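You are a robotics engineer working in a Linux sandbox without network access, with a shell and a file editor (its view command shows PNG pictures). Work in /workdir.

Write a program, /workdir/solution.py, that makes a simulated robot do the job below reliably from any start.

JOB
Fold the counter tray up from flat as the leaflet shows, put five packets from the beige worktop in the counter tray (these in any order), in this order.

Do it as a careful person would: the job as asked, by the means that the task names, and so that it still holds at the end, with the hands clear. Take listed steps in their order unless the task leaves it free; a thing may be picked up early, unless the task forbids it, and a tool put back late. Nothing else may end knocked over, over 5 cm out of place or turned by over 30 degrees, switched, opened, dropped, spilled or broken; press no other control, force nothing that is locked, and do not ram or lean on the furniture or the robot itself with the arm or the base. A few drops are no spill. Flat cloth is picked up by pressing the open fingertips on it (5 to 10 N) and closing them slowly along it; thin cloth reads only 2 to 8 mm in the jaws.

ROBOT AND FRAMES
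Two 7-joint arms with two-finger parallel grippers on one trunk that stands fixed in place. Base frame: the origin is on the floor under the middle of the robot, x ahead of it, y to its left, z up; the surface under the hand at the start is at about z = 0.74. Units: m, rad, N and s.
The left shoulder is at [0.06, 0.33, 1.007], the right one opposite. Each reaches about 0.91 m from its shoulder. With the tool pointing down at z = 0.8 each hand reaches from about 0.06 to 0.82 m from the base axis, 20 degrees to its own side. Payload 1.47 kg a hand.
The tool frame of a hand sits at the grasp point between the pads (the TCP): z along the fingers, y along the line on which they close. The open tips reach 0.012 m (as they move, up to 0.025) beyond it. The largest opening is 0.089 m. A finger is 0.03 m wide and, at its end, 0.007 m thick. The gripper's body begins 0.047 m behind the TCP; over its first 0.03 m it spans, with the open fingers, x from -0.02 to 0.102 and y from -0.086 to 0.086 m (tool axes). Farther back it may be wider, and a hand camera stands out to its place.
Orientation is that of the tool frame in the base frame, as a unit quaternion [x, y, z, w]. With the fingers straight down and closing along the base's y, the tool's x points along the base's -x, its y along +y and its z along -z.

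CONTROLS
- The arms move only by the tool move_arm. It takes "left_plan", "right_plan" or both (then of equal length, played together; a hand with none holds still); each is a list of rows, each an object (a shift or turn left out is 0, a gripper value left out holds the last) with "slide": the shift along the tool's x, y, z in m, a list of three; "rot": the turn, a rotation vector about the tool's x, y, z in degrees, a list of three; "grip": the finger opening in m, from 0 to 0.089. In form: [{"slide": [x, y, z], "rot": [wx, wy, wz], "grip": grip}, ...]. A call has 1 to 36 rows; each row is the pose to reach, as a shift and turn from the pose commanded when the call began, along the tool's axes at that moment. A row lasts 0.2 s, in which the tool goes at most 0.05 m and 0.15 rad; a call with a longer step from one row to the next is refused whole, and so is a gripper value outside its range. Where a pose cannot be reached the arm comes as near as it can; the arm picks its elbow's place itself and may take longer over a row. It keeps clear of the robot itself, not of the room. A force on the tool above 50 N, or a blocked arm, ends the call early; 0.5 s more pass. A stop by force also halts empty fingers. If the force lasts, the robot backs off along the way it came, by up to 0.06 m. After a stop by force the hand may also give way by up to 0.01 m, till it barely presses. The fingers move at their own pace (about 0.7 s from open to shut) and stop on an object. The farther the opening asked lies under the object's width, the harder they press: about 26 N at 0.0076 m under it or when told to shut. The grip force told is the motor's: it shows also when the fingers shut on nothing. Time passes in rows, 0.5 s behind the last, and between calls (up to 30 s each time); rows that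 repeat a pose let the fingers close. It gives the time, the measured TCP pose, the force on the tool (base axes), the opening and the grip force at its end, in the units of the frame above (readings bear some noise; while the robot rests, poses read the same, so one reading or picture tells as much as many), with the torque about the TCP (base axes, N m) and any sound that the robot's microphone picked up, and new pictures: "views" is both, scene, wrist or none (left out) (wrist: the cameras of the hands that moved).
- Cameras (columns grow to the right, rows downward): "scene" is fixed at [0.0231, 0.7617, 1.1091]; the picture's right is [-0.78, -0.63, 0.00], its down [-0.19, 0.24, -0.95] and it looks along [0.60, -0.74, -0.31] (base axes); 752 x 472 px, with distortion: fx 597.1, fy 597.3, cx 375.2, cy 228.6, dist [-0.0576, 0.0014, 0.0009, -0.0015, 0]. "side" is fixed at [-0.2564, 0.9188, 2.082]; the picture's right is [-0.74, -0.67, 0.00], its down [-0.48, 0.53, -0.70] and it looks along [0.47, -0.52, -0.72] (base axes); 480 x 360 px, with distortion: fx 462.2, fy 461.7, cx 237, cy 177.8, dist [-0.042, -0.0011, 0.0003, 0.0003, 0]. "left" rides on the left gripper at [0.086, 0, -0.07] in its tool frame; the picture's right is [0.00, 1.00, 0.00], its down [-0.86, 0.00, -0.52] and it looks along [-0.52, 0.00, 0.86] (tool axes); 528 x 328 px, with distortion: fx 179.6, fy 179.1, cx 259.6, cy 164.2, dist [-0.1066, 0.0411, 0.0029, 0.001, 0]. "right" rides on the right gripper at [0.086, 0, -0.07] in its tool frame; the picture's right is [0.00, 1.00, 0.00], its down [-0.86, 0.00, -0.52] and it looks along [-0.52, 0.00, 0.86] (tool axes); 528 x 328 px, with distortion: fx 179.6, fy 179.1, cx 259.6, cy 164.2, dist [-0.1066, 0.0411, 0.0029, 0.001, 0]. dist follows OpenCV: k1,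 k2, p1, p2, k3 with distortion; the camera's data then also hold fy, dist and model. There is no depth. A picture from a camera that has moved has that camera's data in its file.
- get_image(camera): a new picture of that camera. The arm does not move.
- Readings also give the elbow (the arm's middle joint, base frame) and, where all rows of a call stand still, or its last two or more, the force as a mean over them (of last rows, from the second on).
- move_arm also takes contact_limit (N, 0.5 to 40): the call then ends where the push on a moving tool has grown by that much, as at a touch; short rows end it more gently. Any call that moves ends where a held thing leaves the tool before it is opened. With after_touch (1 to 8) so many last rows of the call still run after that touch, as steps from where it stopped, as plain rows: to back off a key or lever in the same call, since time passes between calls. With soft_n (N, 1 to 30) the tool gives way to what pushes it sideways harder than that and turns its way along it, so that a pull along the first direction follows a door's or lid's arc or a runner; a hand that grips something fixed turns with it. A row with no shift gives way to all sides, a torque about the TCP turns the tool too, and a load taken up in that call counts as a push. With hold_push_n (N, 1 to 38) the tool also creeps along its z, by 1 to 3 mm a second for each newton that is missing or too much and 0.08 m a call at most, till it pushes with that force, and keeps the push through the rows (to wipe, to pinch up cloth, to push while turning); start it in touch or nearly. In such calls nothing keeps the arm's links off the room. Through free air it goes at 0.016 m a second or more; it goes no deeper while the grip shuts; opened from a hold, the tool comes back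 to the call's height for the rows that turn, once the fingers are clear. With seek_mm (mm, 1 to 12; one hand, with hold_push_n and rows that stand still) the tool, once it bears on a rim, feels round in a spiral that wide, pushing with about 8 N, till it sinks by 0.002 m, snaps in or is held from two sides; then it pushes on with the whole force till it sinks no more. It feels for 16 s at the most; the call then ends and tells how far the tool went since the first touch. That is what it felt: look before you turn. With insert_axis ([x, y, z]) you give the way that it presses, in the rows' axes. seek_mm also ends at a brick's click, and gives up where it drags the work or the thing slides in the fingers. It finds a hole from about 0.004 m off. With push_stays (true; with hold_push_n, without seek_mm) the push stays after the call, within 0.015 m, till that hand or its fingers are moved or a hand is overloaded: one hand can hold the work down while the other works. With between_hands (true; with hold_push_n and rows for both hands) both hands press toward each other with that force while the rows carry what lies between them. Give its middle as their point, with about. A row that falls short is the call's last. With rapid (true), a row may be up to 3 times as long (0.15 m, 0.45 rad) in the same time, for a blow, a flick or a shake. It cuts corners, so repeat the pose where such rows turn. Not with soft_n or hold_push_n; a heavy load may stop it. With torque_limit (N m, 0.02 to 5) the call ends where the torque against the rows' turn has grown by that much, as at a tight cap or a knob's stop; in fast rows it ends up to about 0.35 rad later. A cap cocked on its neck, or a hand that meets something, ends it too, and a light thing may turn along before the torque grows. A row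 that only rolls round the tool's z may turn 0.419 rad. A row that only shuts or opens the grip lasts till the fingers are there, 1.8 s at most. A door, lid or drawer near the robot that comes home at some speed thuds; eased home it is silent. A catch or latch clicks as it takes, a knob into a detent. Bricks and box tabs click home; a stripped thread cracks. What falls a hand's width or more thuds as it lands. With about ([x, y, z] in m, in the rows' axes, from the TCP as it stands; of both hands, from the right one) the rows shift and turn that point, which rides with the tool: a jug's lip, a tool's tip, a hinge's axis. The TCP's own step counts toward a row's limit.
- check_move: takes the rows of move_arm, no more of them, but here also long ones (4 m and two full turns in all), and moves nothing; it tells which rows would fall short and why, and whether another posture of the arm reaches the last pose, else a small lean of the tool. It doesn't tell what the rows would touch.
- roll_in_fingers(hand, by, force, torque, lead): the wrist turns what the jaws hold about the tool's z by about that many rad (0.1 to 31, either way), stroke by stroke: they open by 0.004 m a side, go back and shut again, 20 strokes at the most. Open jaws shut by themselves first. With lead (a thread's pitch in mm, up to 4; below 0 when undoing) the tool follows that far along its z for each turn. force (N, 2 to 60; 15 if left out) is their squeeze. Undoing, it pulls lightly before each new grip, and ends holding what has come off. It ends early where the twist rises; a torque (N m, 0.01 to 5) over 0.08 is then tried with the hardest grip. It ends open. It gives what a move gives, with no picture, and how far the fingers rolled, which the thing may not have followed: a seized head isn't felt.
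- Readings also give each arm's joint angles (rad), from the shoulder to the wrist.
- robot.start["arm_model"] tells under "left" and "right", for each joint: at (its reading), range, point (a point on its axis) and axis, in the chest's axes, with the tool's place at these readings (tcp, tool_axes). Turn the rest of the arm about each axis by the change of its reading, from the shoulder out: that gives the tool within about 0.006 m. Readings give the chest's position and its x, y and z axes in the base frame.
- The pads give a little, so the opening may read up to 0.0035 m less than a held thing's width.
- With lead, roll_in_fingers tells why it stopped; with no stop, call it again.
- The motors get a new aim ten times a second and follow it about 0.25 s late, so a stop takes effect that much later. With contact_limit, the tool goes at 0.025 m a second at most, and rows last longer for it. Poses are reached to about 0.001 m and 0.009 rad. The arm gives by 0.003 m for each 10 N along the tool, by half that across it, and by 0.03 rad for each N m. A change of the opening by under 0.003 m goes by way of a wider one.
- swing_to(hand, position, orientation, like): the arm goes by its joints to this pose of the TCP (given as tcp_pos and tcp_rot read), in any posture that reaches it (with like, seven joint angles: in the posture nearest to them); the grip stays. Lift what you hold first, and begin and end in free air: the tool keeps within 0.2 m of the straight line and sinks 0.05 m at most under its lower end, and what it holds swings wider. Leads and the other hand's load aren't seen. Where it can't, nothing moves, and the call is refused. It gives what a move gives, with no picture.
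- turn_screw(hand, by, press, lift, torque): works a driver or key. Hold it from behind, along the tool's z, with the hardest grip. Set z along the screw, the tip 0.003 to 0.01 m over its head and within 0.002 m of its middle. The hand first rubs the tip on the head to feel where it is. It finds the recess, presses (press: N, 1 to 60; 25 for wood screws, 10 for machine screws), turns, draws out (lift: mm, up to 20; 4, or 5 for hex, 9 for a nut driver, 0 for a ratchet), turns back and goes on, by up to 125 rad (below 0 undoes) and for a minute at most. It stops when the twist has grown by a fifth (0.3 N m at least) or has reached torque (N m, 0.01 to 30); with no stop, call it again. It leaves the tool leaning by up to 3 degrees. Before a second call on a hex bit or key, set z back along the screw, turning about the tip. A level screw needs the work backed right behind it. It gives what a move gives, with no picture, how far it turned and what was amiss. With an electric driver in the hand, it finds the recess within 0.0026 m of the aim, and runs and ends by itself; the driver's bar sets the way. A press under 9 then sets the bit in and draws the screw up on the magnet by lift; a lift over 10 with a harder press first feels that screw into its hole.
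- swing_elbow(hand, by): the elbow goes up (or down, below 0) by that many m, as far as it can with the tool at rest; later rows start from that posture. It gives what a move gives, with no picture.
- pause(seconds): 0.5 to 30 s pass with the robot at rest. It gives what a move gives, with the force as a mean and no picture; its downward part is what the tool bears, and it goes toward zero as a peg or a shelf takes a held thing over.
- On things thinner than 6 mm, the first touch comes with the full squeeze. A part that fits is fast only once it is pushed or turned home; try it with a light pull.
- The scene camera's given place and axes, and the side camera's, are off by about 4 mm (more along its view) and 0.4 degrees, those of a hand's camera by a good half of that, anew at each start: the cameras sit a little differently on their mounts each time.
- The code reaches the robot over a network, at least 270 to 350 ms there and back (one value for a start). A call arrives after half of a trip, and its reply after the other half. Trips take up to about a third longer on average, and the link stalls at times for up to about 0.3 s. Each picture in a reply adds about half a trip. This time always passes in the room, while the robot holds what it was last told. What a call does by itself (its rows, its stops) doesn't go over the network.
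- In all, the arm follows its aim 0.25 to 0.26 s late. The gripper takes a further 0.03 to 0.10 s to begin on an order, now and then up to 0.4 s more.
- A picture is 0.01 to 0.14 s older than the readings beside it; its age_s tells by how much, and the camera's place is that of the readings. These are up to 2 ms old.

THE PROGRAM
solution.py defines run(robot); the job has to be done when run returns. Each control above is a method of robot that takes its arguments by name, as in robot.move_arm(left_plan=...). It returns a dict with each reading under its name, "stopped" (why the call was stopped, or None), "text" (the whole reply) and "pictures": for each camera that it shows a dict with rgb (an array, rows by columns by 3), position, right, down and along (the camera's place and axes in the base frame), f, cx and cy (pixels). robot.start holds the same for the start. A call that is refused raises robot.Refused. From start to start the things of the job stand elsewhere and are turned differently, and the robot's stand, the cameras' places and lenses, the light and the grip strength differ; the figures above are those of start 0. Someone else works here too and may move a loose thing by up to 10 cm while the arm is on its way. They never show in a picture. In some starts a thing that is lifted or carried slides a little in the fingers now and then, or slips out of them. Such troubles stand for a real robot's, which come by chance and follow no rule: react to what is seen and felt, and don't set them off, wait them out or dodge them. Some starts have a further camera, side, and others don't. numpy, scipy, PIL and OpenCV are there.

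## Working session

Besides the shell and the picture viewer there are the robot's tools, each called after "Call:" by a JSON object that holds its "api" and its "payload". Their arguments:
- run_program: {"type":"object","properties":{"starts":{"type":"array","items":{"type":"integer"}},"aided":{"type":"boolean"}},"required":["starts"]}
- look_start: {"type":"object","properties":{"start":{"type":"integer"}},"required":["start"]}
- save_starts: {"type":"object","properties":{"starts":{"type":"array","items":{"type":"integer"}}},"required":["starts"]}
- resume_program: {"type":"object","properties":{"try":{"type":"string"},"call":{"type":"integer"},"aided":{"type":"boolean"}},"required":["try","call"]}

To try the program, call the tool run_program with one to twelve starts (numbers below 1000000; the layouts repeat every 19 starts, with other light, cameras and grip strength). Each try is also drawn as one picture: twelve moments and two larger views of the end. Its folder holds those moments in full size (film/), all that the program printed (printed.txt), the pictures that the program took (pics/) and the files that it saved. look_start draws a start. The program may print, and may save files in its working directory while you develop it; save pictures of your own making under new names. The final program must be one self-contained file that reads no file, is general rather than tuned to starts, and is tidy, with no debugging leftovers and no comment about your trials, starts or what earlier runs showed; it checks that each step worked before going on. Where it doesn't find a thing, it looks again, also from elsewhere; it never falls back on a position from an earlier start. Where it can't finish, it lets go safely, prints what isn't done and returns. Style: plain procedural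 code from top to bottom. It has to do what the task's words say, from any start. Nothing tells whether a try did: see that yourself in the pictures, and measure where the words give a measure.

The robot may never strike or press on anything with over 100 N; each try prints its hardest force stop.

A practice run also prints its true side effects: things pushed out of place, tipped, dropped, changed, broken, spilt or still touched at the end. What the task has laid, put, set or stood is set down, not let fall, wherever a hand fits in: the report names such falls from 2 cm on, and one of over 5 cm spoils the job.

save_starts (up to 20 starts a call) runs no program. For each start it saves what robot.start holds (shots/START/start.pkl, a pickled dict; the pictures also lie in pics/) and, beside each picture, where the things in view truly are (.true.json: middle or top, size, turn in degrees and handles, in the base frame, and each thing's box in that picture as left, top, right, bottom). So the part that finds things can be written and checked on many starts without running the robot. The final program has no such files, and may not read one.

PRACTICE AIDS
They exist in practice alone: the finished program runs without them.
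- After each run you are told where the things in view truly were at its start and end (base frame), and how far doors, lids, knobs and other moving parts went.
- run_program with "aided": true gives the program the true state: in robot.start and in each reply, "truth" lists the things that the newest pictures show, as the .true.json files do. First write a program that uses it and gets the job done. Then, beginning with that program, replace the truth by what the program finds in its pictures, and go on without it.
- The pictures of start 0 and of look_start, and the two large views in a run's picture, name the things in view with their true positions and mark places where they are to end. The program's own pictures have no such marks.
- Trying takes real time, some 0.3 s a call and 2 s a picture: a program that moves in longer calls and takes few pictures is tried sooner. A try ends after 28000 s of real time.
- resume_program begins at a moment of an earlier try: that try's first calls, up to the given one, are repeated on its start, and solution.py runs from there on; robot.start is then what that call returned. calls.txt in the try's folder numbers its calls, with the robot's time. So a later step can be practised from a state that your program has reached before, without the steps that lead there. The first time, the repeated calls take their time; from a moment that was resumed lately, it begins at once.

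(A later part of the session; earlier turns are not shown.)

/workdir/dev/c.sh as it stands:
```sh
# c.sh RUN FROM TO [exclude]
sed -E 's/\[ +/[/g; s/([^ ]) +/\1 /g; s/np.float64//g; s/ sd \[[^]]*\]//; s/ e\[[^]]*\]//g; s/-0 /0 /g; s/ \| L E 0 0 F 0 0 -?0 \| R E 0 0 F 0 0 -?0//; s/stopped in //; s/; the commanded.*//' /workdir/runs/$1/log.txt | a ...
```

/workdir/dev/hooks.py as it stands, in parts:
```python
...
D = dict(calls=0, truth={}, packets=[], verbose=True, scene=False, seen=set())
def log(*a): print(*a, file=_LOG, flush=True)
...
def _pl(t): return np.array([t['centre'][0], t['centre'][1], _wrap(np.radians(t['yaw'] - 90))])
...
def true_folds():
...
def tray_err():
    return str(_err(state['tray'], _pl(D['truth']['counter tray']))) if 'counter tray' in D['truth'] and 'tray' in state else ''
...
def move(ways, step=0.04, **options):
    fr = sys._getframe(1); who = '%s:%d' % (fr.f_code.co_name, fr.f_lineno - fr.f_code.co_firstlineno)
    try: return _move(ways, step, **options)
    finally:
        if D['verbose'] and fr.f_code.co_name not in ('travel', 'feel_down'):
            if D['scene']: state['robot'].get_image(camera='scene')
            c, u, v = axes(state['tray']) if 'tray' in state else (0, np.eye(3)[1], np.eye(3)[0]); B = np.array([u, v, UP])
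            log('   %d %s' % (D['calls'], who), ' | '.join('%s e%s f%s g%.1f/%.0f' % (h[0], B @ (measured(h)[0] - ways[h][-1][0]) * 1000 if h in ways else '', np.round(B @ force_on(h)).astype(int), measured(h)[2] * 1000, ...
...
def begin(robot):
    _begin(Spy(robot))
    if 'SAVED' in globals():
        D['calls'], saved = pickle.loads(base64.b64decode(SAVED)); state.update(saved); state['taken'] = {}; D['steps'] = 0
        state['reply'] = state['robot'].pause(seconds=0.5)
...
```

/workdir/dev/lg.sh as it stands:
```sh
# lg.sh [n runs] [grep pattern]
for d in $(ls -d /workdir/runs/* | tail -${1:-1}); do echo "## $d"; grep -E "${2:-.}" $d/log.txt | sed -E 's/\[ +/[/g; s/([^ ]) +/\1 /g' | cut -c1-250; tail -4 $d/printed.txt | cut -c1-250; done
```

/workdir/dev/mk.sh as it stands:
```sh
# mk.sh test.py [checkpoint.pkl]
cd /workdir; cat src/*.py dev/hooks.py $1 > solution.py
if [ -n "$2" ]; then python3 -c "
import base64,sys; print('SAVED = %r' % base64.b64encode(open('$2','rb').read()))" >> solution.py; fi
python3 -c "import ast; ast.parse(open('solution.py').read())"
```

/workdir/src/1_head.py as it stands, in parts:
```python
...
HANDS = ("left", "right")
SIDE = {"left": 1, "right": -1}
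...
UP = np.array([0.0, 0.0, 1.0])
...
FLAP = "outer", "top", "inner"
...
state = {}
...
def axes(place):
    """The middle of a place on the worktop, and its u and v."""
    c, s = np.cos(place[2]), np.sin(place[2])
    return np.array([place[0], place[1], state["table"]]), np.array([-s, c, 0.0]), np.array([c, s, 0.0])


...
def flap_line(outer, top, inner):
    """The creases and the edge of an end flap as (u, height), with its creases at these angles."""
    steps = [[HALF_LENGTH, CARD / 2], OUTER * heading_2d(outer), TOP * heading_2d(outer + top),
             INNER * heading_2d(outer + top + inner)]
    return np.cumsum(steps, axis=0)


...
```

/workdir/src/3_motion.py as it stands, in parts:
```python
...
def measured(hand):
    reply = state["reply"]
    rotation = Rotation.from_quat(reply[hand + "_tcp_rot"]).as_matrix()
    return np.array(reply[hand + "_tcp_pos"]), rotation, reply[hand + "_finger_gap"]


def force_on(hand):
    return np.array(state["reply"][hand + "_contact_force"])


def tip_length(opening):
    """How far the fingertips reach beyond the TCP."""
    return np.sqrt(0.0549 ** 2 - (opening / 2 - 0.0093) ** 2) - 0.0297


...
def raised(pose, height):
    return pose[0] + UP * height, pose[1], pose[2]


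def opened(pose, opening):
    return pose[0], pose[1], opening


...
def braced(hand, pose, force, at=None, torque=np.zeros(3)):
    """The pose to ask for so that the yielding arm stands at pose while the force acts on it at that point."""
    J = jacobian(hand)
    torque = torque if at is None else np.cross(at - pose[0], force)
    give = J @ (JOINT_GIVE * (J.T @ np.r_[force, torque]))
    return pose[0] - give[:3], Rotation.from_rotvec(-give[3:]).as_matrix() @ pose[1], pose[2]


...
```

```bash
cd /workdir && echo 47; sh dev/c.sh 097_start47 176 292 'confirmed|hold_tray|felt'; echo 51; sh dev/c.sh 097_start51 226 372 'confirmed|hold_tray|felt'
```

```text
47
   178 lower:2 l f[0 -1 0] g55.9/0 | r f[0 0 0] g56.1/0 
   183 pry:7 l f[5 1 4] g57.3/3 | r f[-3 0 5] g56.7/2 
   184 play:1 l f[14 -2 6] g58.8/8 | r f[-12 0 5] g58.3/7 
   185 play:1 l f[14 -2 5] g58.8/8 | r f[-11 2 7] g57.9/6 
   186 play:1 l f[13 -2 6] g58.8/7 | r f[-9 0 9] g57.9/6 
   187 play:1 l f[10 0 6] g62.6/6 | r f[-8 1 11] g58.3/6 
   188 play:1 l f[2 0 0] g64.8/2 | r f[-2 2 8] g56.7/2 
   189 pry:17 l f[0 0 0] g80.1/0 | r f[0 0 0] g79.5/0 
  located 192 [448 133 -24] err [1.1 1.1 0.6] share 0.99 wall-1=81 wall1=83 || W 83 83 | L E 89 88 F 0 1 12 | R E 92 88 F 0 0 0
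   195 lower:2 r f[-1 1 1] g0.2/23 
   200 lower:2 l f[0 0 0] g55.6/0 | r e f[2 1 11] g0.2/22 
   201 roll_end:10 l f[0 0 1] g55.6/0 | r e f[1 1 11] g0.2/23 
   202 roll_end:12 l f[4 1 0] g56.5/1 | r e f[3 1 12] g0.2/22 
   204 roll_end:15 l f[4 -1 2] g56.5/2 | r e f[-1 -1 13] g0.2/22 
   205 roll_end:16 l f[0 -1 4] g0.0/21 | r e f[-1 0 13] g0.2/22 
   206 roll_end:17 l f[0 1 3] g58.6/1 | r e f[-1 1 12] g0.2/22 
   207 roll_end:18 l f[0 0 3] g47.4/1 | r e f[-1 1 13] g0.2/22 
   208 lock_end:2 l e f[-2 0 3] g47.4/1 | r f[-1 0 -1] g0.2/22 
   209 lock_end:3 l f[0 0 2] g40.8/2 
   210 lock_end:5 l f[1 0 0] g8.9/17 
   211 lock_end:11 l f[0 1 1] g8.9/18 
      heard click, click
   212 lock_end:13 l f[-1 -5 26] g9.6/19 
   213 lock_end:14 l f[1 0 0] g29.6/0 
   215 press_end:5 l f[0 0 0] g0.0/23 
   216 press_end:7 l f[0 3 9] g0.0/22 
   217 press_end:8 l f[-1 -6 27] g0.0/22 
   218 press_end:9 l f[0 0 -1] g0.0/23 
  located 221 [447 132 -24] err [1.3 0.2 0.6] share 0.99 wall-1=85 wall1=86 || W 86 83 | L E 90 90 F 90 95 84 | R E 91 87 F 0 0 0
== fold_end('left',) W 86 83 | L E 90 90 F 90 95 84 | R E 91 87 F 0 0 0 call 221 t=480
   225 lower:2 l f[0 1 1] g55.7/0 | r f[0 0 0] g55.8/0 
   230 pry:7 l f[3 0 4] g56.3/2 | r f[-3 1 4] g56.6/2 
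   231 play:1 l f[12 0 6] g58.5/7 | r f[-11 1 0] g58.8/6 
   232 play:1 l f[13 2 7] g58.5/7 | r f[-11 1 1] g58.2/5 
   233 play:1 l f[10 1 8] g58.5/6 | r f[-9 1 4] g62.2/5 
   234 play:1 l f[2 0 8] g57.0/3 | r f[-2 0 0] g64.1/1 
   235 pry:17 l f[0 -1 0] g79.5/0 | r f[0 0 0] g79.7/0 
  located 238 [448 134 -24] err [1. -0.5 -0.3] share 0.98 wall-1=85 wall1=87 || W 86 83 | L E 90 90 F 90 95 84 | R E 91 87 F 0 6 11
   241 lower:2 l f[1 0 -1] g0.0/23 
   249 lower:2 l e f[1 3 13] g0.0/22 | r f[1 0 0] g56.0/0 
   250 roll_end:10 l e f[1 2 13] g0.0/22 | r f[0 0 0] g56.0/0 
   251 roll_end:12 l e f[1 1 11] g0.0/22 | r f[-3 0 1] g56.8/2 
   253 roll_end:15 l e f[2 1 11] g0.0/22 | r f[-2 1 2] g56.8/2 
   254 roll_end:16 l e f[1 1 12] g0.0/22 | r f[1 0 2] g0.0/23 
   255 roll_end:17 l e f[1 1 12] g0.0/22 | r f[0 -1 3] g58.4/1 
   256 roll_end:18 l e f[1 1 12] g0.0/22 | r f[0 0 2] g49.4/0 
   257 lock_end:2 l f[0 0 0] g0.0/23 
   258 lock_end:3 r f[0 1 3] g40.6/3 
   259 lock_end:5 r f[0 1 0] g9.5/28 
   260 lock_end:11 r f[0 1 2] g9.5/17 
   261 lock_end:13 r f[1 -1 5] g9.5/17 
   262 lock_end:14 r f[0 1 0] g30.5/0 
   264 press_end:5 r f[0 0 1] g0.3/21 
   265 press_end:7 r f[2 1 14] g0.3/20 
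   266 press_end:8 r f[-3 -2 26] g0.3/21 
   267 press_end:9 r f[0 0 0] g0.3/21 
FAILED 267 the tabs did not click [('fold_end', 992)] W 86 86 | L E 90 90 F 90 95 85 | R E 88 88 F 52 53 64
   now W 86 86 | L E 90 90 F 90 95 85 | R E 88 88 F 52 53 64
   269 let_go:14 l f[1 0 0] g0.0/23 
   270 let_go:14 r f[1 0 0] g0.3/21 
  located 273 [450 151 -24] err [-0. 1.6 -0. ] share 1.00 ear-1-1=86 ear1-1=86 inner-1=50 outer-1=49 top-1=50 wall-1=86 wall1=86 || W 86 86 | L E 90 90 F 90 95 85 | R E 88 88 F 52 53 64
  stock 0 [472 -280 29] [395 464 3] [521 500 -17] [648 -243 37] [682 471 28]
  working place [450 130 -21] left
  located 288 [450 151 -24] err [0.4 1.6 -0. ] share 1.00 wall-1=86 wall1=86 || W 86 86 | L E 90 90 F 90 95 85 | R E 88 88 F 52 53 64
      STOP 292 row 6 (right hand): the force on the tool changed by as much as was asked
   292 lower:2 l f[0 0 0] g56.2/0 | r f[-2 -1 1] g56.4/0 
FAILED 292 something was in the hand's way [('make_room', 1175), ('slide_tray', 1156), ('flank', 805), ('lower', 574)] W 86 86 | L E 90 90 F 90 95 85 | R E 88 88 F 52 54 67
   now W 86 86 | L E 90 90 F 90 95 85 | R E 88 88 F 52 54 67
51
   228 lower:2 l f[0 1 0] g55.6/0 | r f[-1 0 -1] g55.9/0 
   234 pry:7 l f[3 0 4] g57.4/3 | r f[-3 -2 7] g57.4/3 
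   235 play:1 l f[12 1 1] g58.6/7 | r f[-13 1 10] g58.9/8 
   236 play:1 l f[9 -1 6] g61.9/6 | r f[-11 2 8] g58.3/8 
   237 play:1 l f[0 0 0] g63.6/0 | r f[-3 1 10] g56.8/3 
   238 pry:17 l f[-1 0 0] g80.3/0 | r f[0 1 0] g79.5/0 
  located 241 [512 31 10] err [0.9 0.6 -0.7] share 1.00 wall-1=83 wall1=83 || W 83 84 | L E 91 86 F 0 2 12 | R E 91 89 F 0 0 0
   244 lower:2 r f[0 0 0] g0.1/20 
   249 lower:2 l f[0 1 0] g55.8/0 | r e f[0 2 11] g0.1/19 
   250 roll_end:10 l f[0 1 0] g55.8/0 | r e f[0 3 12] g0.1/19 
   251 roll_end:12 l f[5 -1 0] g56.7/2 | r e f[0 1 12] g0.1/19 
   253 roll_end:15 l f[4 1 3] g56.7/2 | r e f[-1 1 13] g0.1/19 
   254 roll_end:16 l f[-1 0 3] g0.1/20 | r e f[0 2 13] g0.1/19 
   255 roll_end:17 l f[0 0 2] g58.0/1 | r e f[-1 1 13] g0.1/19 
   256 roll_end:18 l f[0 1 3] g48.3/1 | r e f[-1 0 13] g0.1/20 
   257 lock_end:2 r f[0 0 -1] g0.1/20 
   258 lock_end:3 l f[-1 0 1] g41.6/4 
   259 lock_end:5 l f[0 0 0] g9.1/18 
   260 lock_end:11 l f[-1 0 0] g9.1/17 
      heard click, click
   261 lock_end:13 l f[0 -4 23] g9.1/17 
   262 lock_end:14 l f[0 0 -1] g29.5/0 
   264 press_end:5 l f[0 -1 0] g0.0/20 
   265 press_end:7 l f[0 4 15] g0.0/19 
   266 press_end:8 l f[0 -1 25] g0.0/19 
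   267 press_end:9 l f[1 1 0] g0.0/20 
  located 270 [511 30 10] err [0.6 1. 0.2] share 1.00 wall-1=85 wall1=87 || W 86 84 | L E 90 90 F 90 94 85 | R E 90 88 F 0 0 0
== fold_end('left',) W 86 84 | L E 90 90 F 90 94 85 | R E 90 88 F 0 0 0 call 270 t=562
   274 lower:2 l f[0 -1 0] g56.1/0 | r f[0 1 0] g56.1/0 
   280 pry:7 l f[2 1 4] g56.4/1 | r f[-4 -1 6] g57.4/3 
   281 play:1 l f[10 2 4] g57.9/6 | r f[-11 -2 6] g58.8/7 
   282 play:1 l f[8 4 10] g57.9/5 | r f[-11 0 6] g58.8/7 
   283 play:1 l f[8 0 10] g57.9/5 | r f[-10 -1 6] g62.8/6 
   284 play:1 l f[2 -1 10] g57.6/3 | r f[-1 0 -1] g63.6/0 
   285 pry:17 l f[-1 0 1] g80.3/0 | r f[1 0 0] g79.7/0 
  located 288 [509 31 10] err [1. 0.1 -0.1] share 1.00 wall-1=85 wall1=87 || W 86 84 | L E 90 90 F 90 94 86 | R E 90 88 F 0 3 10
   291 lower:2 l f[0 0 0] g0.1/20 
   297 lower:2 l e f[-2 3 12] g0.1/19 | r f[0 0 0] g56.2/0 
   298 roll_end:10 l e f[-3 3 12] g0.1/19 | r f[0 0 0] g56.2/0 
   299 roll_end:12 l e f[-1 2 12] g0.1/19 | r f[-4 0 0] g57.0/2 
   301 roll_end:15 l e f[1 1 14] g0.1/19 | r f[-3 -1 2] g56.9/1 
   302 roll_end:16 l e f[-1 1 14] g0.1/19 | r f[1 0 4] g0.0/20 
   303 roll_end:17 l e f[0 0 14] g0.1/18 | r f[1 -1 3] g58.0/1 
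   304 roll_end:18 l e f[0 2 13] g0.1/19 | r f[-1 0 3] g52.4/0 
   305 lock_end:2 l f[0 0 0] g0.1/19 | r e f[0 0 3] g47.5/0 
   306 lock_end:3 r f[-1 1 0] g51.1/22 
   307 lock_end:5 r f[0 0 0] g49.6/19 
   313 lock_end:11 r f[1 0 -1] g48.4/20 
   314 lock_end:13 r f[0 0 7] g48.1/19 
   315 lock_end:14 r f[-1 -1 -1] g48.1/19 
   317 press_end:5 r f[0 0 0] g48.1/20 
   318 press_end:7 r f[0 -1 -1] g48.1/20 
   319 press_end:8 r f[-2 -9 25] g46.6/21 
   320 press_end:9 r f[-1 0 0] g46.6/22 
FAILED 320 the tabs did not click [('fold_end', 992)] W 86 86 | L E 90 90 F 90 94 86 | R E 89 89 F 82 16 112 tilt 1
   now W 86 86 | L E 90 90 F 90 94 86 | R E 89 89 F 82 16 112 tilt 1
   322 let_go:10 r f[0 -1 0] g61.2/0 
   323 let_go:14 l f[0 -1 0] g0.1/20 
   324 let_go:14 r f[0 0 0] g61.2/0 
  located 327 [511 37 10] err [0.8 2. -0.5] share 1.00 ear-1-1=86 ear1-1=86 inner-1=51 outer-1=50 top-1=49 wall-1=84 wall1=87 || W 86 86 | L E 90 90 F 90 94 86 | R E 88 88 F 52 33 66
  stock 0 [459 -300 12] [588 399 -1] [468 420 8] [737 294 10] [651 -436 26]
  working place [511 37 10] left
  located 342 [511 37 10] err [1. 1.9 -0.4] share 1.00 wall-1=84 wall1=87 || W 86 86 | L E 90 90 F 90 94 86 | R E 88 88 F 52 33 66
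   345 lower:2 l f[0 -1 0] g0.0/20 
   350 lower:2 l e f[-1 0 12] g0.0/19 | r f[0 0 0] g88.1/0 
   351 gather_end:4 l e f[-1 1 13] g0.0/19 | r f[-1 1 -1] g62.4/1 
   352 lock_end:2 l f[0 -1 0] g0.0/20 
   353 lock_end:3 r f[-2 0 3] g42.9/9 
   354 lock_end:5 r f[1 1 6] g42.9/23 
   360 lock_end:11 r f[0 1 -1] g42.1/21 
   361 lock_end:13 r f[-2 1 9] g41.4/21 
   362 lock_end:14 r f[1 0 -1] g41.4/24 
   364 press_end:5 r f[0 1 0] g41.4/23 
   365 press_end:7 r f[-1 0 0] g41.3/24 
   366 press_end:8 r f[-4 -7 25] g40.6/21 
   367 press_end:9 r f[0 -1 0] g39.2/23 
FAILED 367 the tabs did not click [('fold_end', 992)] W 85 85 | L E 90 90 F 90 84 95 | R E 71 71 F 21 51 56 tilt 14
   now W 85 85 | L E 90 90 F 90 84 95 | R E 71 71 F 21 51 56 tilt 14
   369 let_go:10 r f[0 0 0] g53.8/0 
   370 let_go:14 l f[0 1 0] g0.0/20 
   371 let_go:14 r f[0 -1 0] g53.8/0 
```

```bash
cd /workdir && echo 28; sh dev/c.sh 097_start28 36 70 'confirmed|hold_tray'; sh dev/c.sh 097_start28 120 165 'confirmed|hold_tray'
```

```text
28
   39 lower:2 l f[0 0 0] g55.7/0 | r f[1 0 0] g56.4/0 
  felt {'r': (1.9), 'l': (1.3)}
   43 pry:7 l f[-2 -4 8] g56.8/3 | r f[1 3 3] g56.9/1 
   44 play:1 l f[-2 -15 4] g58.7/8 | r f[-2 18 7] g59.0/10 
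   45 play:1 l f[0 -13 3] g58.7/7 | r f[-2 18 7] g59.0/10 
   46 play:1 l f[1 -12 4] g58.7/8 | r f[-2 17 8] g59.0/10 
   47 play:1 l f[0 0 3] g56.2/0 | r f[0 0 0] g59.6/0 
   48 play:1 l f[1 1 2] g56.4/0 | r f[-1 0 0] g63.7/0 
   49 pry:17 l f[1 0 0] g79.6/0 | r f[0 1 -1] g79.9/0 
  located 52 [447 147 -22] err [1.5 -0.2 0.2] share 0.99 wall-1=0 wall1=-1 || W 1 0
   56 lower:2 l f[0 1 -1] g56.5/0 | r f[-1 0 1] g55.8/0 
  felt {'r': (0.4), 'l': (-0.8)}
   61 pry:7 l f[-1 -16 11] g61.0/11 | r f[-1 3 5] g57.2/3 
   62 play:1 l f[-7 -30 11] g61.8/17 | r f[-2 10 12] g58.4/8 
      STOP 63 row 6 (left hand): the force on the tool passed its limit at 51 N (the readings are from after the stop)
   63 play:1 l f[-1 -14 18] g59.4/17 | r f[1 -1 2] g58.7/0 
FAILED 63 row 6 (left hand): the force on the tool passed its limit at 51 N (the readings are from after the stop)
   now W 6 0
   65 let_go:6 l f[1 1 2] g55.6/2 | r e f[0 -1 3] g59.6/0 
      STOP 66 row 3 (left hand): the held thing left the tool
   67 let_go:14 l f[-1 1 1] g56.0/0 
   68 let_go:14 r f[0 0 -1] g59.6/0 
   120 play:1 l f[0 -2 6] g56.3/2 | r f[1 0 -1] g64.3/0 
   121 pry:17 l f[0 -1 0] g79.6/0 | r f[-1 0 -1] g79.3/0 
  located 124 [473 131 -22] err [1.3 -0.1 0.2] share 0.97 wall-1=3 wall1=20 || W 23 0
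   128 lower:2 l f[0 1 0] g56.0/0 | r f[0 0 0] g55.6/0 
  felt {'l': (0.5), 'r': (-0.9)}
   133 pry:7 l f[0 -2 3] g56.5/1 | r f[0 2 7] g56.5/2 
   134 play:1 l f[-1 -13 3] g58.2/7 | r f[-2 16 10] g59.4/10 
   135 play:1 l f[-1 -12 1] g58.2/6 | r f[-2 17 10] g58.8/10 
   136 play:1 l f[0 -10 4] g58.3/6 | r f[-2 16 9] g58.8/10 
   137 play:1 l f[-1 1 4] g56.7/0 | r f[-1 0 0] g59.3/0 
   138 play:1 l f[1 -1 4] g56.7/0 | r f[0 0 1] g63.6/0 
   139 pry:17 l f[0 0 -1] g79.7/0 | r f[1 0 0] g79.6/0 
  located 142 [431 148 -20] err [1.3 0.2 0.6] share 0.96 wall-1=3 wall1=18 || W 23 0
   146 lower:2 l f[0 0 0] g55.7/0 | r f[0 0 -1] g55.6/0 
  felt {'r': (-0.7), 'l': (-2.5)}
   152 pry:7 l f[0 0 2] g55.8/0 | r f[0 3 5] g56.2/1 
   153 play:1 l f[-1 -14 2] g58.1/6 | r f[1 16 8] g59.0/10 
   154 play:1 l f[0 -12 3] g58.4/7 | r f[0 17 9] g59.0/9 
   155 play:1 l f[-1 -11 4] g58.4/6 | r f[1 16 10] g59.0/10 
      STOP 156 row 9 (left hand): the held thing left the tool
   157 play:1 l f[2 -10 9] g57.6/6 | r f[0 7 2] g61.2/3 
      STOP 158 row 2 (left hand): the held thing left the tool
   159 play:1 l f[-2 2 7] g56.9/2 | r f[0 0 0] g63.8/0 
   160 pry:17 l f[0 0 0] g80.0/0 | r f[-1 0 -2] g79.9/0 
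  located 163 [434 147 -20] err [1.2 1. 0. ] share 0.98 wall-1=3 wall1=32 || W 37 1
```

```bash
cd /workdir && f() { sed -E 's/\[ +/[/g; s/([^ ]) +/\1 /g; s/np.float64//g' runs/$1/log.txt | awk -v a=$2 -v b=$3 '$1 ~ /^[0-9]+$/ && $1>=a && $1<=b' | cut -c1-170; }; f 097_start28 39 49; echo; f 097_start47 206 218; f 097_start47 251 267; echo; f 097_start51 299 307; grep -n -E '^(4[3-7])\b' runs/097_start28/calls.txt | cut -c1-300
```

```text
   39 lower:2 l e[-0.1 0.4 -0.2] f[0 0 0] g55.7/0 | r e[-0.8 0. -0.5] f[1 0 0] g56.4/0 
   43 pry:7 l e[-0.2 -1.1 -0.1] f[-2 -4 8] g56.8/3 | r e[-0.1 2.1 3. ] f[1 3 3] g56.9/1 
   44 play:1 l e[-0.1 -7.8 -3.5] f[-2 -15 4] g58.7/8 | r e[-3.1 18.8 7.6] f[-2 18 7] g59.0/10 
   45 play:1 l e[0.2 -6.8 -2.6] f[0 -13 3] g58.7/7 | r e[-3.1 18.6 7.6] f[-2 18 7] g59.0/10 
   46 play:1 l e[0.6 -5.8 -2. ] f[1 -12 4] g58.7/8 | r e[-3. 18.4 7.6] f[-2 17 8] g59.0/10 
   47 play:1 l e[0.1 0.4 0.5] f[0 0 3] g56.2/0 | r e[-0.6 -0.5 -0.6] f[0 0 0] g59.6/0 
   48 play:1 l e[0.4 1.1 0.3] f[1 1 2] g56.4/0 | r e[-1.1 0.7 0.3] f[-1 0 0] g63.7/0 
   49 pry:17 l e[-0.7 0.1 0.4] f[1 0 0] g79.6/0 | r e[-0.5 -0.6 -0.2] f[0 1 -1] g79.9/0 

   206 roll_end:17 l e[-0. 0.1 0.2] f[0 1 3] g58.6/1 | r e f[-1 1 12] g0.2/22 
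   207 roll_end:18 l e[-1.2 -0.3 0.2] f[0 0 3] g47.4/1 | r e f[-1 1 13] g0.2/22 
   208 lock_end:2 l e f[-2 0 3] g47.4/1 | r e[-0.7 0.4 -0.5] f[-1 0 -1] g0.2/22 
   209 lock_end:3 l e[0.2 -0.2 -0.6] f[0 0 2] g40.8/2 
   210 lock_end:5 l e[-0. 0.2 -0.7] f[1 0 0] g8.9/17 
   211 lock_end:11 l e[-1. 0.2 -0.6] f[0 1 1] g8.9/18 
   212 lock_end:13 l e[0. 4. 10.5] f[-1 -5 26] g9.6/19 
   213 lock_end:14 l e[0.1 0.5 -2.1] f[1 0 0] g29.6/0 
   215 press_end:5 l e[-1.5 0.7 -0.6] f[0 0 0] g0.0/23 
   216 press_end:7 l e[-0.4 4.2 4.7] f[0 3 9] g0.0/22 
   217 press_end:8 l e[-0.3 4.3 3.3] f[-1 -6 27] g0.0/22 
   218 press_end:9 l e[0.4 -1.1 -7.4] f[0 0 -1] g0.0/23 
   251 roll_end:12 l e f[1 1 11] g0.0/22 | r e[-2. 0.4 -1. ] f[-3 0 1] g56.8/2 
   253 roll_end:15 l e f[2 1 11] g0.0/22 | r e[-0.6 0.4 0.6] f[-2 1 2] g56.8/2 
   254 roll_end:16 l e f[1 1 12] g0.0/22 | r e[1.5 -0.4 1.9] f[1 0 2] g0.0/23 
   255 roll_end:17 l e f[1 1 12] g0.0/22 | r e[0.3 -0.1 1.6] f[0 -1 3] g58.4/1 
   256 roll_end:18 l e f[1 1 12] g0.0/22 | r e[0.3 -0.4 0.4] f[0 0 2] g49.4/0 
   257 lock_end:2 l e[0.4 -0.2 -0.1] f[0 0 0] g0.0/23 
   258 lock_end:3 r e[-0.2 0.4 0.4] f[0 1 3] g40.6/3 
   259 lock_end:5 r e[-0.1 -0.1 -0.3] f[0 1 0] g9.5/28 
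   260 lock_end:11 r e[-0.2 -1.2 -0.1] f[0 1 2] g9.5/17 
   261 lock_end:13 r e[1.3 -0. 3. ] f[1 -1 5] g9.5/17 
   262 lock_end:14 r e[-1. -0.3 -1.2] f[0 1 0] g30.5/0 
   264 press_end:5 r e[-0.3 0.5 -0.9] f[0 0 1] g0.3/21 
   265 press_end:7 r e[5.8 2.3 9.3] f[2 1 14] g0.3/20 
   266 press_end:8 r e[7. 2.1 8.9] f[-3 -2 26] g0.3/21 
   267 press_end:9 r e[0.4 -0. -3.4] f[0 0 0] g0.3/21 

   299 roll_end:12 l e f[-1 2 12] g0.1/19 | r e[-2.2 1. 0.5] f[-4 0 0] g57.0/2 
   301 roll_end:15 l e f[1 1 14] g0.1/19 | r e[-1.2 1.6 0.8] f[-3 -1 2] g56.9/1 
   302 roll_end:16 l e f[-1 1 14] g0.1/19 | r e[1.9 0.8 1.5] f[1 0 4] g0.0/20 
   303 roll_end:17 l e f[0 0 14] g0.1/18 | r e[1.6 0.8 0.7] f[1 -1 3] g58.0/1 
   304 roll_end:18 l e f[0 2 13] g0.1/19 | r e[0.5 1.4 1. ] f[-1 0 3] g52.4/0 
   305 lock_end:2 l e[0.4 1.1 -0.2] f[0 0 0] g0.1/19 | r e f[0 0 3] g47.5/0 
   306 lock_end:3 r e[1.1 0.5 -0.5] f[-1 1 0] g51.1/22 
   307 lock_end:5 r e[0.3 1. 0.1] f[0 0 0] g49.6/19 
43:43 77.1 s move_arm
44:44 79.7 s move_arm
45:45 80.8 s move_arm
46:46 81.9 s move_arm
47:47 84.9 s move_arm
```

```bash
cd /workdir && cat >> dev/hooks.py <<'EOF'
def tray_z():
    T = D['truth']; t = T.get('counter tray')
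    return 'z %.1f' % ((t['centre'][2] - 0.7415) * 1000) if t else ''
def pads(hand):
    p, R, g = measured(hand); c, u, v = axes(_pl(D['truth']['counter tray'])); out = u * SIDE[hand]
    y = R[:, 1] * np.sign(R[:, 1] @ out); tip = p + R[:, 2] * tip_length(g) - c
    return 'in(%.0f,%.0f) out(%.0f,%.0f) lean %.0f' % (*[1000 * x for q in (tip - y * g / 2, tip + y * g / 2) for x in (q @ out, q[2])], np.degrees(np.arcsin(-R[:, 2] @ out)))
def flap_state(hand):
    f = true_folds(); a = [f.get((k, SIDE[hand]), np.nan) for k in FLAP]; L = flap_line(*a) * 1000
    return 'F %.0f %.0f %.0f edge(%.0f,%.0f) E %.0f %.0f tilt %s %s' % (*a, *L[3], f.get(('ear', 1, SIDE[hand]), np.nan), f.get(('ear', -1, SIDE[hand]), np.nan), D['truth']['counter tray']['tilt'], tray_z())
def show(hand, tag=''):
    state['robot'].get_image(camera='scene'); c, u, v = axes(state['tray'])
    log('  *', D['calls'], tag, pads(hand), 'f', np.round(np.array([u * SIDE[hand], v, UP]) @ force_on(hand)).astype(int), 'g%.1f/%.0f' % (measured(hand)[2] * 1000, state['reply'][hand + '_gripper_force']), flap_state(hand), 'tray', tray_err())
EOF
cat > dev/t.py <<'EOF'
def run(robot):
    begin(robot); D['verbose'] = False
    hand = 'right'
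    state['robot'].get_image(camera='scene')
    state['aim'] = {h: measured(h) for h in HANDS}
    state['tray'] = _pl(D['truth']['counter tray']); show(hand, 'start'); log(D['truth']['counter tray'])
    low = opened(measured(hand), 0); high = raised(low, 0.009); state['aim'][hand] = low
    move({hand: [opened(low, 0.018)] * 2}); show(hand, 'open')
    move({hand: [opened(high, 0.018)]}, 0.005); show(hand, 'up')
    move({hand: [opened(high, 0.004)] * 2}); show(hand, 'shut')
    drawn = opened(raised(high, -0.008), 0.004)
    move({hand: [braced(hand, drawn, UP * 15)] * 4}, 0.002); show(hand, 'drawn')
EOF
sh dev/mk.sh dev/t.py runs/097_start47/cp_221.pkl
```

```text
(no output)
```

Call:
{"api": "resume_program", "payload": {"try": "097_start47", "call": 259, "aided": true}}

```text
start 47: the program ran to its end; ended at 567 s after 11 calls; force stops 0; side effects: counter tray is still touched; counter tray left side is still touched; counter tray left inner is still touched; picture: runs/098_start47/film.png
truly, at the start (base frame, m): counter tray middle [0.517, 0.157, 0.741], turned 77.0 degrees; packet middle [0.472, -0.281, 0.76], turned -61.0 degrees; counter tray inside top [0.513, 0.158, 0.743], turned 77.0 degrees; packet middle [0.525, 0.501, 0.76], turned -109.0 degrees; packet middle [0.646, -0.246, 0.76], turned -52.0 degrees; packet middle [0.398, 0.465, 0.76], turned -90.0 degrees; packet middle [0.679, 0.47, 0.76], turned -63.0 degrees; counter tray right back ear middle [0.458, 0.359, 0.741], turned to 0.0 degrees (shut 90.0, open 0.0); counter tray right inner wall middle [0.569, 0.39, 0.741], turned to 0.0 degrees (shut 90.0, open 0.0); counter tray left inner wall middle [0.464, -0.077, 0.741], turned to 0.0 degrees (shut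 90.0, open 0.0); counter tray left wall top middle [0.471, -0.048, 0.741], turned to 0.0 degrees (shut 90.0, open 0.0); counter tray right wall top middle [0.563, 0.362, 0.741], turned to 0.0 degrees (shut 90.0, open 0.0); counter tray left outer wall middle [0.477, -0.019, 0.741], turned to 0.0 degrees (shut 90.0, open 0.0); counter tray right outer wall middle [0.556, 0.332, 0.741], turned to 0.0 degrees (shut 90.0, open 0.0); counter tray left back ear middle [0.377, -0.001, 0.741], turned to 0.0 degrees (shut 90.0, open 0.0); counter tray left front ear middle [0.576, -0.045, 0.741], turned to 0.0 degrees (shut 90.0, open 0.0)
truly, at the end (base frame, m): counter tray middle [0.441, 0.131, 0.741], turned 66.0 degrees; packet middle [0.472, -0.281, 0.76], turned -61.0 degrees; counter tray inside top [0.437, 0.133, 0.743], turned 66.0 degrees; packet middle [0.525, 0.501, 0.76], turned -109.0 degrees; packet middle [0.646, -0.246, 0.76], turned -52.0 degrees; packet middle [0.398, 0.465, 0.76], turned -90.0 degrees; packet middle [0.679, 0.47, 0.76], turned -63.0 degrees; counter tray left outer wall middle [0.378, -0.008, 0.768], turned to 90.3 degrees (shut 90.0, open 0.0); counter tray left inner wall middle [0.381, -0.003, 0.771], turned to 109.6 degrees (shut 90.0, open 0.0); counter tray left wall top middle [0.38, -0.005, 0.796], turned to 70.4 degrees (shut 90.0, open 0.0); counter tray left front ear middle [0.419, -0.023, 0.769], turned to 89.9 degrees (shut 90.0, open 0.0); counter tray left back ear middle [0.34, 0.012, 0.769], turned to 89.9 degrees (shut 90.0, open 0.0); counter tray right wall top middle [0.503, 0.268, 0.794], turned to 94.6 degrees (shut 90.0, open 0.0); counter tray right inner wall middle [0.501, 0.265, 0.768], turned to 84.6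 degrees (shut 90.0, open 0.0); counter tray right outer wall middle [0.504, 0.271, 0.768], turned to 89.5 degrees (shut 90.0, open 0.0); counter tray right front ear middle [0.542, 0.25, 0.769], turned to 89.6 degrees (shut 90.0, open 0.0)
truly, parts that move: counter tray right back ear turns from 90 (shut) to 0 (open) degrees: 0 at the start, -19.1 to 150.6 on the way, 89.6 at the end; counter tray right inner wall turns from 90 (shut) to 0 (open) degrees: 0 at the start, 0 to 109.8 on the way, 84.6 at the end; counter tray left inner wall turns from 90 (shut) to 0 (open) degrees: 0 at the start, 0 to 111.1 on the way, 109.6 at the end; counter tray left wall top turns from 90 (shut) to 0 (open) degrees: 0 at the start, 0 to 98.5 on the way, 70.4 at the end; counter tray right wall top turns from 90 (shut) to 0 (open) degrees: 0 at the start, 0 to 98.1 on the way, 94.6 at the end; counter tray left outer wall turns from 90 (shut) to 0 (open) degrees: 0 at the start, 0 to 90.5 on the way, 90.3 at the end; counter tray right outer wall turns from 90 (shut) to 0 (open) degrees: 0 at the start, -0.1 to 92.4 on the way, 89.5 at the end; counter tray left back ear turns from 90 (shut) to 0 (open) degrees: 0 at the start, -19.1 to 151 on the way, 89.9 at the end
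```

```bash
cd /workdir && sh dev/lg.sh 1; ls runs/098*/pics | tail
```

```text
## /workdir/runs/098_start47
  * 224 start in(145,6) out(154,6) lean -0 f [-1 1 0] g9.0/28 F 90 69 111 edge(147,8) E 90 90 tilt 0 z 2.5 tray [0. 0. 0.]
{'name': 'counter tray', 'centre': [0.444, 0.134, 0.744], 'size': [0.306, 0.153, 0.003], 'yaw': 66.0, 'tilt': 0, 'foot_top_z': [0.742, 0.746]}
  * 226 open in(146,5) out(164,5) lean -0 f [0 0 -1] g18.0/0 F 90 69 111 edge(146,8) E 90 90 tilt 0 z 1.5 tray [-1. -5. 0.]
  * 228 up in(137,14) out(155,15) lean -0 f [0 0 0] g18.6/2 F 89 69 100 edge(137,9) E 90 90 tilt 2 z 5.5 tray [1. 4. 0.]
  * 230 shut in(146,15) out(155,15) lean 0 f [0 1 0] g9.2/20 F 90 70 110 edge(146,8) E 90 90 tilt 0 z 11.5 tray [-1. 0. 0.]
  * 232 drawn in(145,3) out(155,3) lean -1 f [1 -2 6] g9.2/20 F 90 70 110 edge(146,7) E 90 90 tilt 0 z -0.5 tray [3. 3. 0.]
302_scene.json
302_scene.png
304_scene.json
304_scene.png
306_scene.json
306_scene.png
308_scene.json
308_scene.png
310_scene.json
310_scene.png
```

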